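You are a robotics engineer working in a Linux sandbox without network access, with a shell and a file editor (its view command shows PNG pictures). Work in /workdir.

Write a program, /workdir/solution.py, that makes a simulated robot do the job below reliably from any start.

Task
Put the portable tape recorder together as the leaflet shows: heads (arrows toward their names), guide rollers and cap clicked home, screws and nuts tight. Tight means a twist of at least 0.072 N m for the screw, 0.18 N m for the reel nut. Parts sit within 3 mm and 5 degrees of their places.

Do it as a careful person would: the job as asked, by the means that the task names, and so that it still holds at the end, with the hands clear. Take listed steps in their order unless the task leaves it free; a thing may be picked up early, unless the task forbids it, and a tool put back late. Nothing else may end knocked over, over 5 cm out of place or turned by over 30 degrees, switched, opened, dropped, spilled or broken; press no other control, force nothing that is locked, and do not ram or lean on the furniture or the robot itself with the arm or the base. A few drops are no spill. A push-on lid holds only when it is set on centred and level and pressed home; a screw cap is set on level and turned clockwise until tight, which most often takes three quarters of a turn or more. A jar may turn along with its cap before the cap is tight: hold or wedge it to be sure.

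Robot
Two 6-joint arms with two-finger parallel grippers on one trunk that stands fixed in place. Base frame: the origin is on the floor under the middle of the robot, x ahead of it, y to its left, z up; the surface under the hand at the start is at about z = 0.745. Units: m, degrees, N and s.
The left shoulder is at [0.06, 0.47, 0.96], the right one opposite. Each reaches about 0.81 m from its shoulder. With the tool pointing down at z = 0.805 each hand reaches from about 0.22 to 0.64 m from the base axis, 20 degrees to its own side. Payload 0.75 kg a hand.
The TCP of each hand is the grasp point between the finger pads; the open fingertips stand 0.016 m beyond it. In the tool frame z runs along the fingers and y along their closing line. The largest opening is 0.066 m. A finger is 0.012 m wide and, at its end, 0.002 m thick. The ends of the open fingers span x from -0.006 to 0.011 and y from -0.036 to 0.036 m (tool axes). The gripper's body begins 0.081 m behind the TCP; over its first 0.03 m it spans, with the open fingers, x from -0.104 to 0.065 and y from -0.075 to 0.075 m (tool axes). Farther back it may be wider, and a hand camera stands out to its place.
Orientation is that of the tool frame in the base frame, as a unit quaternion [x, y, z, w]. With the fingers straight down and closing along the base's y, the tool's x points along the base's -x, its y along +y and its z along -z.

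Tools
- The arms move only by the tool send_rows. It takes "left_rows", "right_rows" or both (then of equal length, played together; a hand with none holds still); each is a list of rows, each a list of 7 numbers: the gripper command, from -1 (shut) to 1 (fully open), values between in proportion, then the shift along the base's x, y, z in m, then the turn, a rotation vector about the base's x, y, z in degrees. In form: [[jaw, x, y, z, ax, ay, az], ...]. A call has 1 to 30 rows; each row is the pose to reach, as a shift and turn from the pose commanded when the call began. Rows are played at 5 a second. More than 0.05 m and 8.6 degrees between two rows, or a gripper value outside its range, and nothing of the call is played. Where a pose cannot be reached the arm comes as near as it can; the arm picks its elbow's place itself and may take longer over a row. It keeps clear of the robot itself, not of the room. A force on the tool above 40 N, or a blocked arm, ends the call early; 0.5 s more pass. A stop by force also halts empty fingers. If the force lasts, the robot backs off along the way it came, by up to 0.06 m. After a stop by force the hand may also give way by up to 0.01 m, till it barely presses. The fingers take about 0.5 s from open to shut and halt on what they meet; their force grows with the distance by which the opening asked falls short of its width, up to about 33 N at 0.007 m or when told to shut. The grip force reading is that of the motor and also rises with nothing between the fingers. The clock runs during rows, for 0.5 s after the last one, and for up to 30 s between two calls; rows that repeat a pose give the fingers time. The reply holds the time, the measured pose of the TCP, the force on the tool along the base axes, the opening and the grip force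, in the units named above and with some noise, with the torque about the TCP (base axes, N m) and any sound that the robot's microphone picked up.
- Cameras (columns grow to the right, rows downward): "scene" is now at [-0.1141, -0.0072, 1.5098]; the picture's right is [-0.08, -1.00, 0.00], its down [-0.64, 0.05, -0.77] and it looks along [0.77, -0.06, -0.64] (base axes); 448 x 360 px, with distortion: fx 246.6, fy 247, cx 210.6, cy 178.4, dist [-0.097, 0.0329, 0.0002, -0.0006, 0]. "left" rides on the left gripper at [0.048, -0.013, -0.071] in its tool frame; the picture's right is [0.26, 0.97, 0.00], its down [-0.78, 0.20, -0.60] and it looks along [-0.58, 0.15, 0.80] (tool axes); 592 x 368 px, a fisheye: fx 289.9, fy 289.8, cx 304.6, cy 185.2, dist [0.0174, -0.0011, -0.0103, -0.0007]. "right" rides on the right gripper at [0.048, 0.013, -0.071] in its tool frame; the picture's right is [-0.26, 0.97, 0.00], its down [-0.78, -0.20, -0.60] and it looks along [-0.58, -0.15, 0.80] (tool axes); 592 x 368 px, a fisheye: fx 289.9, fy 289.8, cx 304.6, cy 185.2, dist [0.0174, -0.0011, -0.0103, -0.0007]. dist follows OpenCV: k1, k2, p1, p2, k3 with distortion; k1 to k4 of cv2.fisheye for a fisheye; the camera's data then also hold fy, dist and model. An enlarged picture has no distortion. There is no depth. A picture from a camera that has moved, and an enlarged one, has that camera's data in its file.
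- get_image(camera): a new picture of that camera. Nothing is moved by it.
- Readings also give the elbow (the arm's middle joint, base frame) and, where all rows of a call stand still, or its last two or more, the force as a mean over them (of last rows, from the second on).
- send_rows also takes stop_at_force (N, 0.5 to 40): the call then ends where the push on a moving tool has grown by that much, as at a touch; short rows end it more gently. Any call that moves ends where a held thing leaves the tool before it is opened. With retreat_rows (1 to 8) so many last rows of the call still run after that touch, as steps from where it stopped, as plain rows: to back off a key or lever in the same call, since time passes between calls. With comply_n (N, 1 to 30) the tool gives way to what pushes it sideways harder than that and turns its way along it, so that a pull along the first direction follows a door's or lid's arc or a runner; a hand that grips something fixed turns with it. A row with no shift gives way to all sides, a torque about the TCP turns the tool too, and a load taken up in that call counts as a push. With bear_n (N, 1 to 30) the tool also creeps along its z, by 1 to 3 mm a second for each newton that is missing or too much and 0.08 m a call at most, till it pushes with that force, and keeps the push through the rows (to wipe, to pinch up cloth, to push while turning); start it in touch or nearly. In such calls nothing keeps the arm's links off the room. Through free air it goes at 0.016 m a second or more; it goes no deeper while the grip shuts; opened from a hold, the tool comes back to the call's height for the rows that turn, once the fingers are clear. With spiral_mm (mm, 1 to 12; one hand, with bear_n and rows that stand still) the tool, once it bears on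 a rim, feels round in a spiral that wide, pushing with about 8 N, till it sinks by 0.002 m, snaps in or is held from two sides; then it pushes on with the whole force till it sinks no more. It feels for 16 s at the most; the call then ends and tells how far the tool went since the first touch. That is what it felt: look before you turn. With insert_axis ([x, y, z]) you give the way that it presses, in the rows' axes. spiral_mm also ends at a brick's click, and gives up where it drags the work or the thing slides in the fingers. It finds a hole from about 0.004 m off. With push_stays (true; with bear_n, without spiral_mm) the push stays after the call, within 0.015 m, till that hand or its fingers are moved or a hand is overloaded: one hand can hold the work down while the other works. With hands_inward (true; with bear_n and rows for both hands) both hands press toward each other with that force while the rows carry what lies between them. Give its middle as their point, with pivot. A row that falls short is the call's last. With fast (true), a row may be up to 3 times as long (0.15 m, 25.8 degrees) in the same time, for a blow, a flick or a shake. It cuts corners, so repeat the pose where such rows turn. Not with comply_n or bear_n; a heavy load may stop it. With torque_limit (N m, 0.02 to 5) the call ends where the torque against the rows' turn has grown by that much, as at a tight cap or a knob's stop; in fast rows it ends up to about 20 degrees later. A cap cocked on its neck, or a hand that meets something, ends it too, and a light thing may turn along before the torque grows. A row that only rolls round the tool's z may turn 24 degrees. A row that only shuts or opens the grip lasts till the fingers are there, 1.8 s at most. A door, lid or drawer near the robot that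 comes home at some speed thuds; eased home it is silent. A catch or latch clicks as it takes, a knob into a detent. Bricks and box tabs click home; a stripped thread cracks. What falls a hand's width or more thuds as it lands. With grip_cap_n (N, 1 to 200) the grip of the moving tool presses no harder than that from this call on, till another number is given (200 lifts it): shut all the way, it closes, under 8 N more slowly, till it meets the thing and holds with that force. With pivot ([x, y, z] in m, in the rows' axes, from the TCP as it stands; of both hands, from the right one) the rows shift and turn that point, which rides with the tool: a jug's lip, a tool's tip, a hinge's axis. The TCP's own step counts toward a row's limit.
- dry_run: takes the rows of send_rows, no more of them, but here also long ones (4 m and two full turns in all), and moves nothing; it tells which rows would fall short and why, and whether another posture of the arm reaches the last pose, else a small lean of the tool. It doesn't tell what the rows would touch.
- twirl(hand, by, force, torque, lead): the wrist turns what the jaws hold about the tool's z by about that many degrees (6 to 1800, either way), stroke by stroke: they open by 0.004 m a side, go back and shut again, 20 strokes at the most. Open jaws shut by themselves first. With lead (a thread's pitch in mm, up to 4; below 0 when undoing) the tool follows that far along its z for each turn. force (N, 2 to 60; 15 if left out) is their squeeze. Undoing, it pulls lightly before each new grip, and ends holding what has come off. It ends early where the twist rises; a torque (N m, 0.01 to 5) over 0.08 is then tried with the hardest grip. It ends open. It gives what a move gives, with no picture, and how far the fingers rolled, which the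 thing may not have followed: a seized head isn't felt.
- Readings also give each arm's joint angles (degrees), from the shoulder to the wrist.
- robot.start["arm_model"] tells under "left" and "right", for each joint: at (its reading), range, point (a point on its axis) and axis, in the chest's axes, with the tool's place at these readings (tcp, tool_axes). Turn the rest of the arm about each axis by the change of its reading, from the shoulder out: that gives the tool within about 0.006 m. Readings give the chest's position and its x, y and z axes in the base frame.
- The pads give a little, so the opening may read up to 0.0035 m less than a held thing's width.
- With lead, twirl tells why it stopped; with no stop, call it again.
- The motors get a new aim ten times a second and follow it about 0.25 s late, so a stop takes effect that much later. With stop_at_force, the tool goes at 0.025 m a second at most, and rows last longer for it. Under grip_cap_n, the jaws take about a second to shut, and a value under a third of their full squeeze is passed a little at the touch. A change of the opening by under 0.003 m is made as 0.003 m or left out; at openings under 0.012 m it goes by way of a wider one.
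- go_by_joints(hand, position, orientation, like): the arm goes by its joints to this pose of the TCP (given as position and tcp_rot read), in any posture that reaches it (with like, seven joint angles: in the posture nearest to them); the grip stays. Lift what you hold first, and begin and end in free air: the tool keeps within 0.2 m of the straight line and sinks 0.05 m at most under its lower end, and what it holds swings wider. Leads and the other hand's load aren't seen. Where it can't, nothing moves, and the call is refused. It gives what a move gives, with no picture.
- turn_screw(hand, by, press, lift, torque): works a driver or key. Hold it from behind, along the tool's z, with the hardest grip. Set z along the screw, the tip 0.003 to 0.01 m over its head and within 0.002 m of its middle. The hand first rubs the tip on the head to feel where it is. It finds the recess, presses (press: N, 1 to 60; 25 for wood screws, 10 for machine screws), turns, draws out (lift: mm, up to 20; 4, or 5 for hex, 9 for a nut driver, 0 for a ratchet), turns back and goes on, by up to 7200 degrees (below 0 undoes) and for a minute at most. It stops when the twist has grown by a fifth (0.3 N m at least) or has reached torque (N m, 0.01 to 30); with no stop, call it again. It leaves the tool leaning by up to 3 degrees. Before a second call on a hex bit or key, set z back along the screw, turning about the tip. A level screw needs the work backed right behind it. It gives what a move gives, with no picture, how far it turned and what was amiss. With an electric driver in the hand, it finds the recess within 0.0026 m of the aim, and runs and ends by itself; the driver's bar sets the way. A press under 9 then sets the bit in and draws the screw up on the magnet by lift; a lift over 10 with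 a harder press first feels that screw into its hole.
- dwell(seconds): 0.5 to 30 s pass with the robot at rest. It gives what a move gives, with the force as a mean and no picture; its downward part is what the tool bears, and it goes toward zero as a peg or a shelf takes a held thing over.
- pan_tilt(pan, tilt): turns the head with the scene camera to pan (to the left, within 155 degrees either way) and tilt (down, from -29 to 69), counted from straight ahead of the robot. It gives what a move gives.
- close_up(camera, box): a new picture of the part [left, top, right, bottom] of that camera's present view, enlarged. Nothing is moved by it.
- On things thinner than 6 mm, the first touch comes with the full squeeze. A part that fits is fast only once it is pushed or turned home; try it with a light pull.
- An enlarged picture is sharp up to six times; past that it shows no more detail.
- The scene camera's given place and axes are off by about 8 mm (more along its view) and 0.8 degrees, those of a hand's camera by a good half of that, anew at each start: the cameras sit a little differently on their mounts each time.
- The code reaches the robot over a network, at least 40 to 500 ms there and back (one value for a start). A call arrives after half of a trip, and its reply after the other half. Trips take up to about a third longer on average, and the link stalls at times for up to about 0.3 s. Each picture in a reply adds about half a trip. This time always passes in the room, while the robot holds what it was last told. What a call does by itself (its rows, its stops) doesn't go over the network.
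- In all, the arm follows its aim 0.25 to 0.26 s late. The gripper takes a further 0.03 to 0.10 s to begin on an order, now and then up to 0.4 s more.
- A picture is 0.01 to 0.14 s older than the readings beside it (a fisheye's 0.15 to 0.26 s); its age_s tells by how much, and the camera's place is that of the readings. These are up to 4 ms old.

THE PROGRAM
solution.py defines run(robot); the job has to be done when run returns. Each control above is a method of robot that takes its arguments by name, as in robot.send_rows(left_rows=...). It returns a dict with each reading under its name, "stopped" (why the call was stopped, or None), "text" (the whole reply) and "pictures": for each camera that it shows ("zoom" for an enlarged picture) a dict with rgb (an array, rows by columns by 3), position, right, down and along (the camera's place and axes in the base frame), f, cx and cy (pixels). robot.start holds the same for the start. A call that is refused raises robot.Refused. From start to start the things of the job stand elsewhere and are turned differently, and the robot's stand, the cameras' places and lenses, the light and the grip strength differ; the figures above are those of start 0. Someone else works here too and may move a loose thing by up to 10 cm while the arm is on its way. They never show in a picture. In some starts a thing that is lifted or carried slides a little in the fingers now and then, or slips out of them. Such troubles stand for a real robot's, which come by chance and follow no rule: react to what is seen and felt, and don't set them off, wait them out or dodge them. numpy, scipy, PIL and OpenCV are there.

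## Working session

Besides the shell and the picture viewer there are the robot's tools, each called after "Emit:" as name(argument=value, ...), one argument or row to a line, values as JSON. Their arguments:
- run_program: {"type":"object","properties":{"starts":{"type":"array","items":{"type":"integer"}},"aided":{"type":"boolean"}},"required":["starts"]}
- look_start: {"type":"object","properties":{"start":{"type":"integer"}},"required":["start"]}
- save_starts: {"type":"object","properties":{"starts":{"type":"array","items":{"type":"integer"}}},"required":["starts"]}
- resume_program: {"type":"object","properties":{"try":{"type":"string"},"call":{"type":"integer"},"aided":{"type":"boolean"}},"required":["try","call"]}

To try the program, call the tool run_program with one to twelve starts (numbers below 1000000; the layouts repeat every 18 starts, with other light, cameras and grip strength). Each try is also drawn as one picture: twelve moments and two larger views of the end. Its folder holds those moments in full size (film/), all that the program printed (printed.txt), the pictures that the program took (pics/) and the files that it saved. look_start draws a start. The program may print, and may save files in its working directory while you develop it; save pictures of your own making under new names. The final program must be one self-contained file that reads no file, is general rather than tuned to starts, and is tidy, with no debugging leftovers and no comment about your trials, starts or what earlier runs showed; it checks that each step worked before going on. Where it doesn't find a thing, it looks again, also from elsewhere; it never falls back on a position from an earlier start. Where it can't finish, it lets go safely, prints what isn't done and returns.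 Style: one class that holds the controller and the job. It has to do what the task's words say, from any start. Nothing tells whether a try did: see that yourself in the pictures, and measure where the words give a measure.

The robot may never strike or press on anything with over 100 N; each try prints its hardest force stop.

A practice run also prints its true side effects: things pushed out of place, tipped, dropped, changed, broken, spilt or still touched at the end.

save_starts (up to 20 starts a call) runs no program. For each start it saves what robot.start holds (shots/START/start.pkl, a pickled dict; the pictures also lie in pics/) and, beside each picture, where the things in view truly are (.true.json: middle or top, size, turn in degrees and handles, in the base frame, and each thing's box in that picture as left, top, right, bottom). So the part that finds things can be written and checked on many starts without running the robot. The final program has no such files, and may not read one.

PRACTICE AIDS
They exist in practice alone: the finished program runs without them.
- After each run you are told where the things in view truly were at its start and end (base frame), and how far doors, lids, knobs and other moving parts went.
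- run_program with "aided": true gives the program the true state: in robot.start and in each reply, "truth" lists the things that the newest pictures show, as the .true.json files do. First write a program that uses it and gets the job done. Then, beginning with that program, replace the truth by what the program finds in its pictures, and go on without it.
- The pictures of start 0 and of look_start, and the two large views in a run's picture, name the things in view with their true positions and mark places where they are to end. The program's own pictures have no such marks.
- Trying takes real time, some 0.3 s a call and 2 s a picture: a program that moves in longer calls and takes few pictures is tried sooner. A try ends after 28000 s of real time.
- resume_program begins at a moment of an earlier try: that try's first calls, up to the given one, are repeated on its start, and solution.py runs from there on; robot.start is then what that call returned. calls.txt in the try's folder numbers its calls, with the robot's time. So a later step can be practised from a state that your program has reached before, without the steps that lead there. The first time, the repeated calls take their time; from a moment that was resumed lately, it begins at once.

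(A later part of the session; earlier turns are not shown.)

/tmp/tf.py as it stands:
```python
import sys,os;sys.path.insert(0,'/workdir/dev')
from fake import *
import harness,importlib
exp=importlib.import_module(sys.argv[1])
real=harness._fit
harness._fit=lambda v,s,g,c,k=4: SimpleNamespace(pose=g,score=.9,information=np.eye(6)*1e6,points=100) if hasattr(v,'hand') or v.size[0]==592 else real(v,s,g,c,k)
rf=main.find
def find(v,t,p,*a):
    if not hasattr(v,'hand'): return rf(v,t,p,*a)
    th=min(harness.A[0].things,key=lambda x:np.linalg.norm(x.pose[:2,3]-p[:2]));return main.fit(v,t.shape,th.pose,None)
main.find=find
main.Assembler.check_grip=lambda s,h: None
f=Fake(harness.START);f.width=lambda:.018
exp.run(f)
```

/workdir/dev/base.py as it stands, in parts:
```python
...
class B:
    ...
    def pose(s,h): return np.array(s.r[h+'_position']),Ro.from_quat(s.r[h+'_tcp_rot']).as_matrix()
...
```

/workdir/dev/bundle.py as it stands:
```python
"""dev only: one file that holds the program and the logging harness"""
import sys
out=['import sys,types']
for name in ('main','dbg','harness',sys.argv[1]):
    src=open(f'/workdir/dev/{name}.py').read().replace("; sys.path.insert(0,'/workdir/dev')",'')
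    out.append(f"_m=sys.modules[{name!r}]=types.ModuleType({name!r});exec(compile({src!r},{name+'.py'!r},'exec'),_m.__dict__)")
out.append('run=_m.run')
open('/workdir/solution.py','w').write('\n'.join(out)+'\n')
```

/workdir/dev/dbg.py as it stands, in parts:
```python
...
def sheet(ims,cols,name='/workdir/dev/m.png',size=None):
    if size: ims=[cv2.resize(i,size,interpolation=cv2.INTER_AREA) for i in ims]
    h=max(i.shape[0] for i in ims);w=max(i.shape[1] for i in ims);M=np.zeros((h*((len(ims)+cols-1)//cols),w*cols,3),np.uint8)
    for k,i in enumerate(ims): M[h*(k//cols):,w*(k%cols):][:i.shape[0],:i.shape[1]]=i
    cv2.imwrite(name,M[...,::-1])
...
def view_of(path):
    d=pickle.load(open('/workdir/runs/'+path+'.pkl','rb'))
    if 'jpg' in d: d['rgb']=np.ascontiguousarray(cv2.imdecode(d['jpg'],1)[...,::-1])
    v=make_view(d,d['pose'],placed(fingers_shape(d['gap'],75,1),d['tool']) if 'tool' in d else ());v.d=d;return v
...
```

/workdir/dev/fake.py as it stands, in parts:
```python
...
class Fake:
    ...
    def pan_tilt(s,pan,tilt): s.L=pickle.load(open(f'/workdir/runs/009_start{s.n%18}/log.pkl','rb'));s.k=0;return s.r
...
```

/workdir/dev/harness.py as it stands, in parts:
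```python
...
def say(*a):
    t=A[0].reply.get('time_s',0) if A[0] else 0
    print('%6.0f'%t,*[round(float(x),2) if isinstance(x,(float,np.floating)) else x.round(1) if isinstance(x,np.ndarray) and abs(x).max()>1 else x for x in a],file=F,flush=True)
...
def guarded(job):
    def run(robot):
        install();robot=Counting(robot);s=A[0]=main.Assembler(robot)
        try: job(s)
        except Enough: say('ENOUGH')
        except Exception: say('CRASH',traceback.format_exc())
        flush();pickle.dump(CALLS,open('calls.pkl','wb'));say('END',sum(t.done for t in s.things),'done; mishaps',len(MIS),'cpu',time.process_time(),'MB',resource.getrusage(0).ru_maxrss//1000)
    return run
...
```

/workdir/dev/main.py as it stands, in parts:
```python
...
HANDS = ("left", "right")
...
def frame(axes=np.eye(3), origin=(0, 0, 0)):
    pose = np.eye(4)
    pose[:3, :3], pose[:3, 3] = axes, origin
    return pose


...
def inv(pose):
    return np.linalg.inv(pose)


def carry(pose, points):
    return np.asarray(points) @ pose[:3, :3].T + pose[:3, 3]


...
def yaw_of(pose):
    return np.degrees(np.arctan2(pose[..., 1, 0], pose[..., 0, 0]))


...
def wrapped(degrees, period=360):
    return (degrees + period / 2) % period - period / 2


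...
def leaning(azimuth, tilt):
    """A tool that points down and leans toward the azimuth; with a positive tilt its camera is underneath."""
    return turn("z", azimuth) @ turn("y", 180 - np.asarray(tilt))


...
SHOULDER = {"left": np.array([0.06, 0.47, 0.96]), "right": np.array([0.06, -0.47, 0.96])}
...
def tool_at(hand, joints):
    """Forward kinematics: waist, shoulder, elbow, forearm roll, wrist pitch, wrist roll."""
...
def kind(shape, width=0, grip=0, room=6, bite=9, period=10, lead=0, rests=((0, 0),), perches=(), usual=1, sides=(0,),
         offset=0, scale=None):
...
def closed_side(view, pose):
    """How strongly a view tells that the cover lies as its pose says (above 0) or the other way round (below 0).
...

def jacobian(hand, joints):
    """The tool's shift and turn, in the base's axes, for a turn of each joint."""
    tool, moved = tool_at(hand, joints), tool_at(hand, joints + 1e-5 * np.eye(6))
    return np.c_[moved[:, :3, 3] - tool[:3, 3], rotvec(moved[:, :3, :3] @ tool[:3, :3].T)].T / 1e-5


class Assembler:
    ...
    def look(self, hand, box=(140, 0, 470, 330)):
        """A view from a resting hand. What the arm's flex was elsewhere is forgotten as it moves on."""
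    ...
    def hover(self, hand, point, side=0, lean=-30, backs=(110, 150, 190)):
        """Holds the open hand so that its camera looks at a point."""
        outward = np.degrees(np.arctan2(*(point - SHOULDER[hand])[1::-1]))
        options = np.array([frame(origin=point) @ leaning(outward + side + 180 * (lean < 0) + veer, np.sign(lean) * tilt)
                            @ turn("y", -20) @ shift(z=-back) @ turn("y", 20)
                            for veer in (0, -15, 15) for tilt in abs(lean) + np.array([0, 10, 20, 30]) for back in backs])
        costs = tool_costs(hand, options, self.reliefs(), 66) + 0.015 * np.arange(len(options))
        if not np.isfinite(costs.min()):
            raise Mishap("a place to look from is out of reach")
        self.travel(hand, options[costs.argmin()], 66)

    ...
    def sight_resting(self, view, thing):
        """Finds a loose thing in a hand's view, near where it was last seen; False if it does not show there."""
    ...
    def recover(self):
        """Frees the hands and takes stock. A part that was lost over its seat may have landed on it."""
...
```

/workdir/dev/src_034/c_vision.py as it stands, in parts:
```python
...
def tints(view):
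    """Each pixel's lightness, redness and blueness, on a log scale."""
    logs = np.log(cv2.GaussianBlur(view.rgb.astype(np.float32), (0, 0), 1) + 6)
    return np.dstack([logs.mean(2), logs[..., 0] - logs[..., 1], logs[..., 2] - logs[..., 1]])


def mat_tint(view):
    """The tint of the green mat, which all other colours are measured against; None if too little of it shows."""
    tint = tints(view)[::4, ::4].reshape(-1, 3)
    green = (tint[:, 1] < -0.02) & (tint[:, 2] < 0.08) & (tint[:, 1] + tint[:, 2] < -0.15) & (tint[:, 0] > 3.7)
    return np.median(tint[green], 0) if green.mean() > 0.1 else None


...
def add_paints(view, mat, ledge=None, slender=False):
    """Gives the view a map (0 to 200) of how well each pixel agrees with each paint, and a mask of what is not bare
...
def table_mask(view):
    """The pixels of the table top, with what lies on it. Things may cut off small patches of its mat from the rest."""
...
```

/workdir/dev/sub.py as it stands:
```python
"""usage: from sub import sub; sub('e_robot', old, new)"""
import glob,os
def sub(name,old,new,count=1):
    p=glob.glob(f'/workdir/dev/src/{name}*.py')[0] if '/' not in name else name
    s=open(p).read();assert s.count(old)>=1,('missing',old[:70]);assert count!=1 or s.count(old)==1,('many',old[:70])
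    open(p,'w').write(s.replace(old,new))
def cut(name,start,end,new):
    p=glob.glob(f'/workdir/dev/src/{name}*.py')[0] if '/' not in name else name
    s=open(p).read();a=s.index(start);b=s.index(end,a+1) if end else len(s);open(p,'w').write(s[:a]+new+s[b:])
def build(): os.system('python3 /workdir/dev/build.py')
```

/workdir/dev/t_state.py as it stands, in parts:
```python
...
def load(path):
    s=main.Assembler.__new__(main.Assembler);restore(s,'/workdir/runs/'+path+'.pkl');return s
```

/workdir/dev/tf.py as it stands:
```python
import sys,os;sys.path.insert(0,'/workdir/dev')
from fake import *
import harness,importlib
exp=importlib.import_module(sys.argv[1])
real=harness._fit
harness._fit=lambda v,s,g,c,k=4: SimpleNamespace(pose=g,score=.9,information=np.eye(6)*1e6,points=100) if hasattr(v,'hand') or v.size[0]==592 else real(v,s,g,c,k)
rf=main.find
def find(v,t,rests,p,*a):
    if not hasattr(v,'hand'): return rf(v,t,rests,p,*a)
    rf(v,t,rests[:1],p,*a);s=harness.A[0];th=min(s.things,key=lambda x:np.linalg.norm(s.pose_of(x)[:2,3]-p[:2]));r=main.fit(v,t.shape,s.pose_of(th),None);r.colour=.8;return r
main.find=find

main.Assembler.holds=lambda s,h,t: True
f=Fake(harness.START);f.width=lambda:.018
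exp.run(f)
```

```bash
cd /workdir/dev; cat t_surv.py t_side2.py; grep -n "SIDE_TABLE\|TRUNK_\|MAP_" src/a_geom.py src/b_shapes.py src/c_vision.py | head; cat > t_edge.py <<'EOF'
from dbg import *
ims=[]
for p in sys.argv[1:]:
    v=view_of(p);add_paints(v,mat_tint(v),None,False);t=table_mask(v)
    im=(np.sqrt(v.rgb/255)*255).astype(np.uint8);a=im.copy()
    cv2.drawContours(a,cv2.findContours(np.uint8(t),0,1)[0],-1,(255,0,0),1)
    b=np.uint8(np.dstack([v.stuff*255,v.lit_mat*128,t*128]))
    l=np.uint8(np.dstack([(v.light.astype(np.float32)+2).clip(0,3)*85]*3))
    ims+=[x[100:680,1300:1760] for x in (a,b,l)]
    tt=tints(v)-mat_tint(v)
    print(p,tt[300,1440:1540:8].round(2).tolist(),tt[500,1540:1630:8].round(2).tolist())
sheet(ims,3)
EOF
python3 t_edge.py 035_start237/v001
```

```text
from dbg import *
def head_view(tag):
    d=pickle.load(open(f'/tmp/hv/{tag}.pkl','rb'));v=make_view(d,d['pose']);add_paints(v,mat_tint(v));v.table=table_mask(v);blank(v,~v.table)
    blank(v,silhouette(v,placed(lumps(RECORDER.shape),d['R']),3));v.R=d['R'];v.s=d['s'];return v
TAGS=sorted(f[8:-4] for f in glob.glob('/tmp/hv/[abc]*.pkl'))
if __name__=='__main__':
  k,n=map(int,sys.argv[1:3])
  for tag in (sys.argv[3:] or TAGS)[k::n]:
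    v=head_view(tag);T=truth_of(v.s);t0=time.process_time();found=find_things(v,[x.name for x in SEATS]+list(CLUTTER),TABLE);out=[]
    for n,f in found:
        k=THINGS[n];c=carry(f.pose,k.middle);t=min([t for t in T if t['name']==n],key=lambda t:np.linalg.norm(c[:2]-t['centre'][:2]),default=None)
        e=np.linalg.norm(c[:2]-t['centre'][:2])*1e3 if t else 0
        if e>7 and n in KINDS and (sum(x['name']==n for x in T)==sum(x.name==n for x in SEATS)) or f.merit<1.12: out.append(f'{n}:{f.merit:.2f}/{e:.0f}')
        if n=='head cover' and t and abs(wrapped(yaw_of(f.pose)-t['yaw']))>20: out.append('COVER REVERSED')
    print(tag,len(found),'%.0fs'%(time.process_time()-t0),*out,flush=True)
    pickle.dump(dict(found=[(n,f.pose,f.merit) for n,f in found]),open(f'/tmp/hv/r_{tag}.pkl','wb'))
from t_surv import *
import re
def feats(v,pose,ty,tag):
    if abs(wrapped(yaw_of(pose)-ty))>90: pose=pose@turn('z',180)
    eye=carry(inv(pose),v.pose[:3,3]);q=pose@turn('z',180*(eye[1]<0));L=np.log(cv2.GaussianBlur(v.rgb.astype(np.float32),(0,0),1).mean(2)+6);out=[]
    for y,z in ((0,34),(16.5,27),(16.5,22),(16.5,16),(16.5,10),(16.5,5),(16.5,-4),(30,0),(45,0)):
        pts=carry(q,level(np.c_[np.linspace(-55,55,40),np.full(40,y)],z));ok=~hidden(pts,v.pose[:3,3],v.screens);px=np.float32(pixels(v,pts[ok]))[None]
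        out.append(np.median(cv2.remap(L,px,None,1)) if ok.any() else np.nan)
    m=mat_tint(v);add_paints(v,m);out='%.2f'%closed_side(v,pose)
    print('closed' if eye[1]>0 else 'open  ',tag,'%.2f'%((abs(eye[1])-.0165)/eye[2]),out)
part=KINDS['head cover']
for d in sorted(glob.glob('/workdir/runs/02[7-9]*')+glob.glob('/workdir/runs/03*')):
    L=open(d+'/log.txt').read().split('\n')
    for i,l in enumerate(L):
        if 'SIDE' in l:
            n=[re.search(r'v(\d+)',x).group(1) for x in L[:i] if ' look ' in x][-1];v=view_of(f'{d[14:]}/v{n}');p=v.d
            th=[t for t in p['things'] if t[0]=='head cover'][0]
            feats(v,fit(v,part.shape,th[1],doubt_about(part,th[1],(5,5,1.5),(.5,.5,4)),6).pose,[x['yaw'] for x in p['truth'] if x['name']=='head cover'][0],'hand'+d[-2:])
for tag in TAGS:
    d=pickle.load(open(f'/tmp/hv/{tag}.pkl','rb'));v=make_view(d,d['pose']);f=[p for n,p,m in pickle.load(open(f'/tmp/hv/r_{tag}.pkl','rb'))['found'] if n=='head cover'][0]
    feats(v,f,[t['yaw'] for t in truth_of(d['s']) if t['name']=='head cover'][0],tag+'   ')
src/a_geom.py:20:TRUNK_FRONT, TRUNK_TOP = 0.183, 0.865
src/a_geom.py:21:SIDE_TABLE = ((24, 0.865), (120, 0.95))  # millimetres past the table's right edge, and the height to keep above there
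src/a_geom.py:22:MAP_CORNER, MAP_SIZE = np.array([0.1, -0.75]), (850, 1500)
src/c_vision.py:426:    spots = pixels(view, np.c_[square * MM + MAP_CORNER, np.full(4, TABLE)])
src/c_vision.py:427:    return cv2.warpPerspective(np.uint8(mask), cv2.getPerspectiveTransform(np.float32(spots), square[:, ::-1].copy()), MAP_SIZE[::-1]) > 0
src/c_vision.py:432:    floor = np.full(MAP_SIZE, TABLE, np.float32)
src/c_vision.py:436:    beside = cv2.distanceTransform(np.uint8(~mat), cv2.DIST_L2, 3) * (np.arange(MAP_SIZE[1]) < mat.any(0).argmax() + 20)
src/c_vision.py:437:    for distance, height in SIDE_TABLE:
src/c_vision.py:439:    trunk = floor[:int((TRUNK_FRONT - MAP_CORNER[0]) / MM)]
src/c_vision.py:440:    np.maximum(trunk, TRUNK_TOP, out=trunk)
035_start237/v001 [[0.09000000357627869, -0.009999999776482582, 0.009999999776482582], [-0.0, 0.009999999776482582, 0.009999999776482582], [-0.07000000029802322, 0.03999999910593033, 0.009999999776482582], [-0.20000000298023224, 0.05000000074505806, 0.0], [-0.3799999952316284, 0.07000000029802322, 0.0], [-0.7900000214576721, 0.07999999821186066, -0.10999999940395355], [-1.190000057220459, 0.17000000178813934, -0.33000001311302185], [-1.3300000429153442, 0.20999999344348907, -0.41999998688697815], [-1.4299999475479126, 0.25999999046325684, -0.5299999713897705], [-1.4500000476837158, 0.25, -0.5], [-1.4600000381469727, 0.30000001192092896, -0.4699999988079071], [-1.3799999952316284, 0.28999999165534973, -0.44999998807907104], [-1.4299999475479126, 0.36000001430511475, -0.5400000214576721]] [[0.14000000059604645, 0.20999999344348907, 0.05000000074505806], [-1.2000000476837158, 0.25999999046325684, -0.17000000178813934], [-1.340000033378601, 0.15000000596046448, -0.3499999940395355], [-1.3799999952316284, 0.12999999523162842, -0.4399999976158142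], [-1.409999966621399, 0.20000000298023224, -0.47999998927116394], [-1.399999976158142, 0.17000000178813934, -0.46000000834465027], [-1.2599999904632568, 0.14000000059604645, -0.3499999940395355], [-1.2999999523162842, 0.12999999523162842, -0.3799999952316284], [-1.25, 0.11999999731779099, -0.36000001430511475], [-1.2699999809265137, 0.12999999523162842, -0.3499999940395355], [-1.1100000143051147, 0.25999999046325684, -0.20000000298023224], [-1.0700000524520874, 0.18000000715255737, 0.029999999329447746]]
```

View /workdir/dev/m.png

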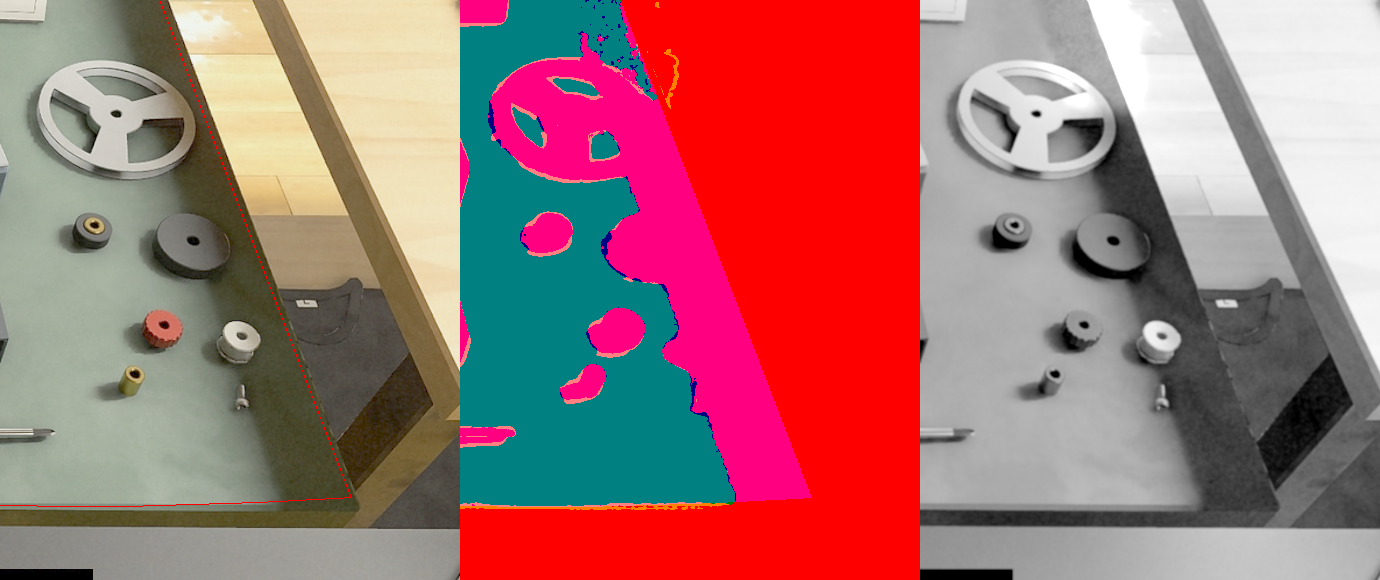

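```bash
cd /workdir; grep -v "##" runs/035_start238/log.txt | awk '$1>=380 && $1<=900' | grep -E "TAKE|MISHAP|!!|=====|look|rest |SURVEY|TOW|BERTH|   in " | cut -c1-210 | head -70; for r in runs/035* runs/031*; do grep -B2 "grip 0 " $r/log.txt | grep settle | awk '{print $NF}'; done | awk '{b=int(($1+100)/3)*3-100; c[b]++} END{for(k in c) print k,c[k]}' | sort -n | tr '\n' ';'
```

```text
   395 look left -> v028
   400 TAKE erase head left lean 140 cost 9.09 rise 0.0 last False end [415.3 299.4 754. ] 60 90 tilts 40 50 cpu 66.23
   407 look left -> v029
   407   rest erase head True 0.63 0.56 moved [ 1.4 -1.2 -1. ] at [419.4 302.8 757.1] tilt 179.94
   411 look left -> v030
   430 look left -> v031
   435 TAKE erase head left lean 60 cost 5.21 rise 0.0 last False end [390.6 -98.7 754. ] 150 90 tilts 30 30 cpu 68.23
   441 look left -> v032
   441   rest erase head True 0.79 0.67 moved [0.49 0.72 0.36] at [418.5 304.7 754.4] tilt 89.92
   444 look left -> v033
   468 look left -> v034
   474 TAKE erase head right lean -55 cost 1.92 rise 0.0 last True end [ 588.7 -100.1  821.7] 88 0 tilts 35 55 cpu 69.09
   486 look right -> v035
   486   rest erase head True 0.61 0.83 moved [-0.44  0.59 -0.28] at [385.6 -95.4 753.7] tilt 89.91
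   490 look right -> v036
   508 look right -> v037
   512 look right -> v038
   527 look right -> v039
   533 look right -> v040
   539 look right -> v041
   539 ===== erase head 0 finish
   539 ===== record head 1 insert
   539 TAKE record head right lean -135 cost 18.05 rise 0.0 last False end [ 410.  -312.   763.4] 165 180 tilts 45 45 cpu 72.28
   551 look right -> v042
   551   rest record head True 0.77 0.7 moved [-0.73  0.67 -0.07] at [353.6 -65.6 753.8] tilt 90.06
   555 look right -> v043
   576 look right -> v044
   581 TAKE record head right lean 140 cost 12.35 rise 0.0 last False end [ 410.  -312.   763.4] 75 180 tilts 40 40 cpu 74.37
   590   !! stopped in row 29 (right hand): the force on the tool passed its limit at 47 N (the readings are from after the stop); the command ['follow', 'g', 'glide', 'travel', 'take']
   590 MISHAP record head: stopped in row 29 (right hand): the force on the tool passed its limit at 47 N (the readings are from after the stop); the commanded pose is now the measured one
   590    in ['run', 'advance', 'insert', 'fetch', 'take', 'travel', 'glide']
   596 SURVEY 19 rec [529.4 -47.5 813.4] 88.37 err [ 0.7 -0.   0.1 -3.3 -2.3  1.9] [-0.9 -0.2  0.4  0.1  0.2  2.9] [ 4.8 19.1 -0.9 -0.1 -0.  -0.5] cpu 84.23 MB 339
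   596 ===== record head 1 insert
   596 TAKE record head right lean -95 cost 14.07 rise 0.0 last False end [358.2 -76.2 754. ] 72 90 tilts 5 5 cpu 85.56
   615 look right -> v046
   615   rest record head True 0.79 0.59 moved [-2.3  2.9  3.1] at [ 413.6 -312.6  757.3] tilt 179.9
   615 TAKE record head right lean -140 cost 12.32 rise 0.0 last False end [ 402.  -352.   763.4] 135 180 tilts 40 40 cpu 87.47
   622 look right -> v047
   622   rest record head False 0.56 0.17 moved [13.8 -3.6  1.8] at [ 427.3 -316.1  759.2] tilt 116.01
   635 look right -> v048
   635   rest record head True 0.84 0.57 moved [0.2  0.2  0.56] at [ 413.7 -312.4  757.9] tilt 179.98
   635 TAKE record head right lean 140 cost 13.3 rise 0.0 last False end [ 402.  -352.   763.4] 135 180 tilts 40 40 cpu 93.39
   644 look right -> v049
   644   rest record head True 0.81 0.69 moved [-0.58 -0.06 -0.55] at [ 413.2 -312.4  757.4] tilt 179.95
   648 look right -> v050
   661 look right -> v051
   666 TAKE record head right lean -130 cost 8.96 rise 0.0 last False end [ 405.8 -363.8  754. ] 135 90 tilts 50 40 cpu 96.67
   675 look right -> v052
   675   rest record head True 0.56 0.48 moved [-1.5  2.4 -1.8] at [ 400.5 -349.6  756.3] tilt 179.75
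   675 TAKE record head right lean 140 cost 13.56 rise 0.0 last False end [ 402.  -352.   763.4] 135 180 tilts 40 40 cpu 100.17
   685 look right -> v053
   685   rest record head True 0.78 0.67 moved [ 1.5 -2.5  1. ] at [ 402.  -352.1  757.3] tilt 179.89
   685 TAKE record head right lean -130 cost 10.59 rise 0.0 last False end [ 405.8 -363.8  754. ] 135 90 tilts 50 40 cpu 102.05
   694 look right -> v054
   694   rest record head True 0.55 0.44 moved [-1.1  2.2 -0.6] at [ 400.8 -349.9  756.7] tilt 179.79
   694 TAKE record head right lean -140 cost 13.97 rise 0.0 last False end [ 402.  -352.   763.4] 135 180 tilts 40 40 cpu 105.2
   702 look right -> v055
   702   rest record head True 0.68 0.63 moved [ 3.1 -1.6  1.1] at [ 403.9 -351.5  757.8] tilt 179.94
   702 TAKE record head right lean 135 cost 10.76 rise 0.0 last False end [ 405.8 -363.8  754. ] 135 90 tilts 45 45 cpu 107.2
   713 look right -> v056
   713   rest record head True 0.72 0.66 moved [-1.4 -1.3 -0.2] at [ 402.6 -352.7  757.5] tilt 179.64
   717 look right -> v057
   733 look right -> v058
   739 MISHAP record head: the record head could not be brought into a fit grasp
   739    in ['run', 'advance', 'insert', 'fetch']
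   746 SURVEY 19 rec [529.4 -47.5 813.4] 88.37 err [ 0.7 -0.   0.1 -3.3 -2.3  1.9] [-0.9 -0.2  0.4  0.1  0.2  2.9] [ 4.8 19.1 -0.9 -0.1 -0.  -0.5] cpu 117.9 MB 339
   746 ===== record head 1 insert
   746 TAKE record head right lean -40 cost 3.69 rise 0.0 last True end [588.9 -67.2 821.5] 88 0 tilts 50 40 cpu 119.92
   767 look right -> v060
   767   rest record head True 0.7 0.78 moved [ 0.6  1.1 -0.2] at [ 400.7 -359.9  753.9] tilt 89.96
-4 142;-1 419;2 170;5 15;8 3;11 1;14 1;17 1;
```

```bash
cd /workdir; cat dev/t_state.py | head -20; cat > dev/t_hit.py <<'EOF'
from dbg import *
C=pickle.load(open('/workdir/runs/035_start238/calls.pkl','rb'))
for c in C:
    if 578<=c['t']<=592:
        T=tool_at(c['hand'],c['q']);G=tool_at(c['hand'],c['aim'])
        print('%.0f'%c['t'],c['n'],c['caller'][2:4],'q',np.degrees(c['q']).round(),'aim',np.degrees(c['aim']).round(),'tcp',(T[:3,3]*1e3).round(),'z',T[:3,2].round(2),'x',T[:3,0].round(2),'goal',(G[:3,3]*1e3).round(),G[:3,2].round(2),G[:3,0].round(2),'F',c['F'],'M',c['M'])
EOF
python3 dev/t_hit.py; grep -n "def hand_points" -A22 dev/src/*.py | cut -d- -f3- | cut -c1-170; ls runs/035_start238 | grep -v "^v\|^state"; grep -n -m3 "47 N" runs/035_start238/calls.txt | cut -c1-400
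```

```text
from harness import *
def load(path):
    s=main.Assembler.__new__(main.Assembler);restore(s,'/workdir/runs/'+path+'.pkl');return s
579 4 ['put_down', 'fetch'] q [  45.   30.  134. -106.   40.  157.] aim [  45.   30.  133. -106.   40.  157.] tcp [ 402. -302.  766.] z [ 0.71 -0.16 -0.68] x [-0.67  0.12 -0.73] goal [ 405. -296.  769.] [ 0.72 -0.16 -0.68] [-0.67  0.13 -0.73] F [-3.4, -3.6, 7.9] M [-0.05, 0.11, -0.01]
580 0 ['release', 'put_down'] q [  45.   30.  134. -106.   40.  157.] aim [  45.   30.  133. -106.   40.  157.] tcp [ 402. -303.  765.] z [ 0.71 -0.17 -0.69] x [-0.67  0.13 -0.73] goal [ 405. -296.  769.] [ 0.72 -0.16 -0.68] [-0.67  0.13 -0.73] F [-2.5, -2.8, 1.9] M [0.01, -0.02, -0.01]
581 4 ['glide', 'lift'] q [  45.   23.  134. -100.   39.  150.] aim [  45.   22.  134. -100.   39.  150.] tcp [ 407. -298.  799.] z [ 0.72 -0.16 -0.68] x [-0.66  0.16 -0.74] goal [ 408. -294.  808.] [ 0.73 -0.15 -0.66] [-0.65  0.16 -0.75] F [2.9, 2.0, -4.0] M [0.02, -0.08, -0.03]
590 28 ['glide', 'travel'] q [  1.  14. 130.  64.  43.  51.] aim [  1.  19. 130.  67.  42.  45.] tcp [ 403. -340.  844.] z [ 0.18  0.62 -0.77] x [0.12 0.76 0.64] goal [ 398. -342.  814.] [ 0.15  0.62 -0.77] [0.13 0.76 0.64] F [2.6, 1.0, 0.7] M [-0.31, -0.02, -0.13]
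591 0 ['let_go', 'recover'] q [  1.  14. 130.  63.  44.  51.] aim [  1.  13. 130.  63.  44.  51.] tcp [ 402. -340.  844.] z [ 0.17  0.62 -0.76] x [0.12 0.76 0.64] goal [ 403. -339.  849.] [ 0.18  0.62 -0.76] [0.11 0.76 0.65] F [-0.9, -0.4, 0.1] M [-0.02, -0.06, -0.07]
dev/src/b_shapes.py:196:def hand_points(gap):
    """Points all over the hand in the tool frame, as it shuts by 10 mm: those near the fingertips, and the rest."""
    def rim(ring, z, count):
        return np.vstack([level(np.linspace(a, b, count, endpoint=False), z) for a, b in zip(ring, np.roll(ring, -1, 0))])

    tips = [rim(finger_rings(gap, side, z, shutting=10), z, 2 + (z < 10)) for side in (-1, 1) for z in (16, 12, 8, 3, -3, -10)]
    rest = [rim(finger_rings(gap, side, z, shutting=10), z, 3) for side in (-1, 1) for z in (-20, -32, -44, -56)]
    rest += [rim(oblong(-20, 20, -75, 75), z, 8) for z in (-81, -100)]
    rest += [rim(oblong(46, 65, -22, 22), z, 3) for z in (-73, -92)]
    rest += [rim(oblong(x - 10, x, -22, 22), z, 3) for x, z in ((-95, -96), (-75, -104), (-55, -113), (-104, -117))]
    rest += [rim(oblong(-32, 32, -32, 32), z, 2) for z in (-130, -170, -210)]
    return np.vstack(tips), np.vstack(rest)


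# ---------------------------------------------------------------- parts
# A part's frame lies on its axis, with z up as it is fitted. The fingers take it across `width` at the height `grip`
# and may reach `room` past that. It leads with its end at `lead`, and is the same after a turn by `period`.

def kind(shape, width=0, grip=0, room=6, bite=9, period=10, lead=0, rests=((0, 0),), perches=(), usual=1, sides=(0,),
         offset=0, scale=None):
    corners = corners_of(shape)
    middle = np.array([0, 0, (corners[:, 2].min() + corners[:, 2].max()) / 2])

calls.pkl
calls.txt
film
film.png
log.txt
pics
printed.txt
solution.py
```

```bash
cd /workdir; python3 - <<'EOF'
import cv2,numpy as np,glob
R='/workdir/runs/035_start238/'
a=cv2.imread(R+'v045_head.jpg');f=cv2.imread(R+'v045_floor.png');print(a.shape,f.shape)
b=[cv2.resize(cv2.imread(glob.glob(R+'v%03d_*.jpg'%n)[0]),(425,425)) for n in (44,46)]
row=np.hstack(b+[f]);top=cv2.resize(a,(row.shape[1],int(a.shape[0]*row.shape[1]/a.shape[1])))
cv2.imwrite('/workdir/dev/m.png',np.vstack([top,row]))
EOF
```

```text
(691, 1921, 3) (425, 750, 3)
```

View /workdir/dev/m.png

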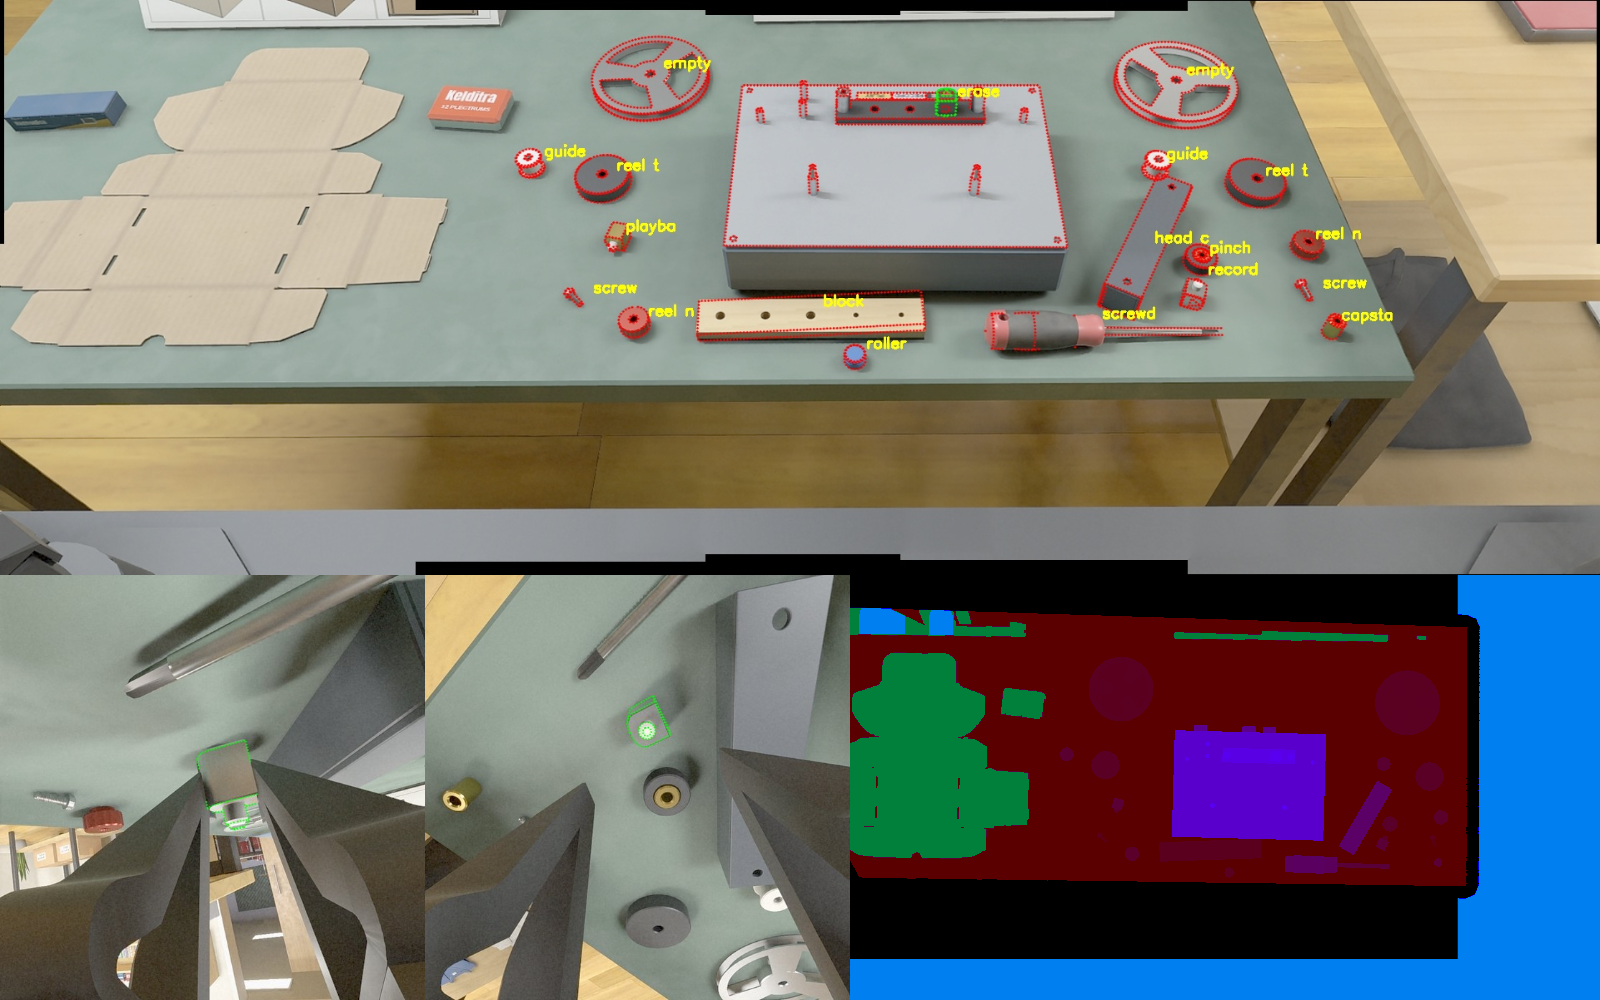

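```bash
cd /workdir; for r in runs/035*; do echo -n "${r: -3}: "; grep -E "=====|EASE|END" $r/log.txt | awk '/=====/{t=$1; if(name!=""){ if(name==last) acc+=t-t0; else {if(last!="")printf "%s %d%s; ", last, acc, e; acc=t-t0; e=""} ; last=name; e=e ee; ee=""} name=$(NF-1) substr($NF,1,1); t0=t} /EASE/{ee=ee ($3=="True"?"+":"-")} /END/{printf "%s %d%s; %s %d\n", last, acc, e, name, $1-t0}' | sed -E 's/[0-9]+f [0-2]; //g'; done; grep -v "##" runs/035_start251/log.txt | awk '$1>=555 && $1<=745' | grep -E "TAKE|held|MEASURE|EASE|rec " | cut -c1-150
```

```text
237: 0i 116; 1i 117; 2i 95; 3i 67+; 4i 52+; 5i 245-+; 4f 286; 5f 224; 6i 52; 7i 52; 8i 137; 9i 88; 10i 524; 10i 100
238: 0i 468; 1i 275; 2i 229; 2f 109; 3i 74+; 4i 98+; 5i 75+; 4f 294; 5f 408; 6i 109; 7i 103; 8i 47; 9i 79; 10i 77; 11i 70; 12i 57; 13i 57; 14i 75; 15i 65; 16i 55; 15f 200; 16f 233
239: 0i 143; 1i 133; 2i 109; 3i 72+; 4i 52+; 5i 92+; 4f 212; 5f 298; 6i 58; 7i 64; 8i 65; 9i 49; 10i 61; 11i 63; 12i 63; 13i 58; 14i 62; 15i 159; 16i 52; 15f 208; 16f 291
240: 0i 179; 1i 139; 2i 169; 3i 114+; 4i 102+; 5i 69+; 4f 408; 5f 386; 6i 84; 7i 68; 8i 125; 9i 74; 10i 92; 11i 90; 12i 84; 13i 81; 14i 77; 15i 75; 16i 72; 15f 433; 16f 346
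241: 0i 88; 1i 113; 2i 98; 3i 104+; 4i 59+; 5i 48+; 4f 248; 5f 258; 6i 44; 7i 55; 8i 40; 9i 63; 10i 63; 11i 74; 12i 56; 13i 56; 14i 55; 15i 58; 16i 57; 15f 281; 16f 227
242: 0i 134; 1i 103; 2i 75; 3i 110+; 4i 77+; 5i 47+; 4f 285; 5f 330; 6i 53; 7i 55; 8i 75; 9i 47; 10i 62; 11i 70; 12i 65; 13i 50; 14i 62; 15i 56; 16i 68; 15f 249; 16f 283
244: 0i 345; 0f 28; 1i 128; 2i 125; 3i 73+; 4i 72+; 5i 108+; 4f 208; 5f 284; 6i 61; 7i 66; 8i 65; 9i 70; 10i 75; 11i 124; 12i 78; 13i 74; 14i 59; 15i 69; 16i 81; 15f 239; 16f 333
245: 0i 151; 1i 177; 2i 113; 3i 84+; 4i 68+; 5i 84+; 4f 279; 5f 313; 6i 48; 7i 56; 8i 60; 9i 60; 10i 69; 11i 71; 12i 74; 13i 61; 14i 80; 15i 59; 16i 91; 15f 251; 16f 256
247: 0i 144; 1i 131; 2i 92; 3i 82+; 4i 51+; 5i 110+; 4f 269; 5f 302; 6i 53; 7i 59; 8i 46; 9i 75; 10i 77; 11i 58; 12i 67; 13i 77; 14i 72; 15i 66; 16i 62; 15f 245; 16f 282
248: 0i 222; 1i 120; 1f 26; 2i 83; 3i 71+; 4i 116+; 5i 106+; 4f 241; 5f 290; 6i 69; 7i 60; 8i 63; 9i 47; 10i 76; 11i 71; 11f 22; 12i 80; 13i 58; 14i 73; 15i 65; 16i 61; 15f 247; 16f 385
249: 0i 178; 0f 41; 1i 147; 2i 155; 3i 83+; 4i 65+; 5i 143+; 4f 228; 5f 275; 6i 69; 7i 53; 8i 62; 9i 58; 10i 82; 11i 81; 12i 80; 13i 138; 14i 85; 15i 70; 16i 78; 15f 253; 16f 350
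251: 0i 125; 1i 107; 2i 109; 3i 86+; 4i 321-----+; 5i 89+; 4f 236; 5f 308; 6i 58; 7i 55; 8i 60; 9i 84; 10i 55; 11i 68; 12i 73; 13i 56; 14i 64; 15i 53; 16i 61; 15f 242; 16f 238
   573   held 0.53 0.62 grip at [ 9.7 -0.5  4.4] slid [-4.5 -0.5 -2.6] [-0.2  0.4 -1.2] gap 7.8
   573   rec True 0.78 174 [-0.6 -0.4 -0.6 -0.2 -0.   0.1]
   573   MEASURE head cover False 0.89 [-1.1 -0.7  0.7] yaw 0.05 tilt 0.25 truth []
   581   held 0.74 grip at [ 9.  -0.8  4. ] slid [-0.69 -0.27 -0.46] [-0.4  1.4 -0.5] gap 7.8
   581   rec True 0.80 178 [ 0.1 -0.1 -0.1  0.   0.  -0. ]
   581   MEASURE head cover False 0.8 [-1.1 -0.7  0.7] yaw 0.05 tilt 0.25 truth []
   606   EASE False 26.29 rest 5 clear 17.5
   610   held 0.76 grip at [ 8.9 -1.5  4.3] slid [-0.16 -0.74  0.3 ] [-1.2  1.8 -1.4] gap 7.8
   610   rec True 0.81 167 [-0.3  0.1 -0.3  0.   0.2 -0. ]
   610   MEASURE head cover False 0.93 [-1.1 -0.7  0.7] yaw 0.05 tilt 0.25 truth []
   618   held 0.71 grip at [ 8.9 -1.6  4.3] slid [ 0.03 -0.04  0.02] [-0.1  0.7 -0.1] gap 7.8
   618   rec True 0.81 166 [ 0.1 -0.1  0.2  0.1 -0.1 -0. ]
   618   MEASURE head cover False 0.79 [-1.1 -0.7  0.7] yaw 0.05 tilt 0.25 truth []
   644   EASE False 26.37 rest 5 clear 17.5
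   647   held 0.74 grip at [ 8.8 -1.5  4.3] slid [-0.08  0.05  0.05] [-0.   1.5  0. ] gap 7.8
   647   rec True 0.80 165 [ 0.1 -0.1 -0.2  0.   0.1 -0. ]
   647   MEASURE head cover False 0.92 [-1.1 -0.7  0.7] yaw 0.05 tilt 0.25 truth []
   650   held 0.73 grip at [ 8.8 -1.5  4.4] slid [-0.01  0.01  0.04] [-0.1 -0.3 -0. ] gap 7.8
   650   rec True 0.81 159 [ 0.  -0.1  0.1  0.1 -0.1 -0. ]
   650   MEASURE head cover False 0.84 [-1.1 -0.7  0.7] yaw 0.05 tilt 0.25 truth []
   675   EASE False 25.94 rest 5 clear 17.5
   678   held 0.72 grip at [ 9.1 -1.5  4.2] slid [ 0.3   0.05 -0.18] [-0.   1.2 -0. ] gap 7.8
   678   rec True 0.79 163 [-0.4  0.2 -0.2  0.   0.1  0. ]
   678   MEASURE head cover False 0.87 [-1.1 -0.7  0.7] yaw 0.05 tilt 0.25 truth []
   683   held 0.79 grip at [ 9.1 -1.5  4.2] slid [-0.   -0.01 -0.01] [-0.  0. -0.] gap 7.8
   683   rec True 0.85 152 [ 0.  -0.2  0.3  0.1 -0.1  0. ]
   683   MEASURE head cover True 0.89 [-0.4 -0.1  0.3] yaw -0.52 tilt 0.08 truth []
   710   EASE False 15.31 rest 5 clear 17.5
   713   held 0.67 grip at [ 8.7 -1.6  4.1] slid [-0.41 -0.17 -0.03] [-0.4 -0.5 -0.5] gap 7.8
   713   rec True 0.82 159 [-0.3  0.  -0.3 -0.1  0.1 -0. ]
   713   MEASURE head cover False 0.97 [-0.4 -0.1  0.3] yaw -0.52 tilt 0.08 truth []
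   716   held 0.69 grip at [ 8.5 -1.5  4. ] slid [-0.18  0.15 -0.17] [0.2 0.3 0.2] gap 7.8
   716   rec True 0.82 160 [ 0.3 -0.1  0.2  0.1 -0.1 -0. ]
   716   MEASURE head cover False 0.83 [-0.4 -0.1  0.3] yaw -0.52 tilt 0.08 truth []
   743   EASE False 14.69 rest 5 clear 17.5
```

```bash
cd /workdir/dev; cp -r src src_035; cp main.py main_035.py; ls /tmp/hv | wc -l; cat > ed_tmp.py <<'EOF'
from sub import *
sub('e_robot','''def jacobian(hand, joints):''','''def bearing(hand, point):
    """The heading (degrees) from a shoulder to a point."""
    return np.degrees(np.arctan2(*(point - SHOULDER[hand])[1::-1]))


def jacobian(hand, joints):''')
sub('e_robot','''        outward = np.degrees(np.arctan2(*(point - SHOULDER[hand])[1::-1]))
        options = np.array([frame(origin=point) @ leaning(outward + side + 180 * (lean < 0) + veer, np.sign(lean) * tilt)''',
'''        options = np.array([frame(origin=point) @ leaning(bearing(hand, point) + side + 180 * (lean < 0) + veer, np.sign(lean) * tilt)''')
build()
EOF
python3 ed_tmp.py; cat > x_side.py <<'EOF'
from harness import *
def job(s):
    LIMIT.update(time=230);s.reply=s.robot.pan_tilt(pan=0,tilt=48);s.recover()
    thing=next(t for t in s.things if t.name=='head cover');mid=carry(thing.pose,thing.kind.middle)
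    for heading in sorted(yaw_of(thing.pose)+np.array([90,-90]),key=lambda h:abs(wrapped(h))):
        for hand in HANDS:
            for lean in (15,):
                try:
                    s.hover(hand,mid,heading-bearing(hand,mid),lean,(110,150))
                    v=s.look(hand,(110,0,500,368));ok=s.sight_resting(v,thing)
                    say('SIDELOOK',hand,round(heading),ok,'eye',carry(inv(thing.pose),v.pose[:3,3])*1e3);main.closed_side(v,thing.pose)
                except Mishap as e: say('NOPE',hand,round(heading),e)
run=guarded(job)
EOF
cd /tmp/fake/start3 && timeout 550 python3 /workdir/dev/tf.py x_side >/dev/null; grep -E "SIDE|NOPE|CRASH|END" log.txt; cd /workdir/dev; python3 bundle.py x_side
```

```text
68
    59 SIDELOOK left 2 True eye [ -30.3 -178.3  175.8]
    59   SIDE -0.07 was -88 truth []
    66 SIDELOOK right 2 True eye [ -16.6 -126.2  168.2]
    66   SIDE -0.07 was -88 truth []
    66 NOPE left -178 a place to look from is out of reach
    76 SIDELOOK right -178 True eye [ 15.7 129.7 161.4]
    76   SIDE 0.07 was -88 truth []
    76 END 0 done; mishaps 0 cpu 33.91 MB 252
```

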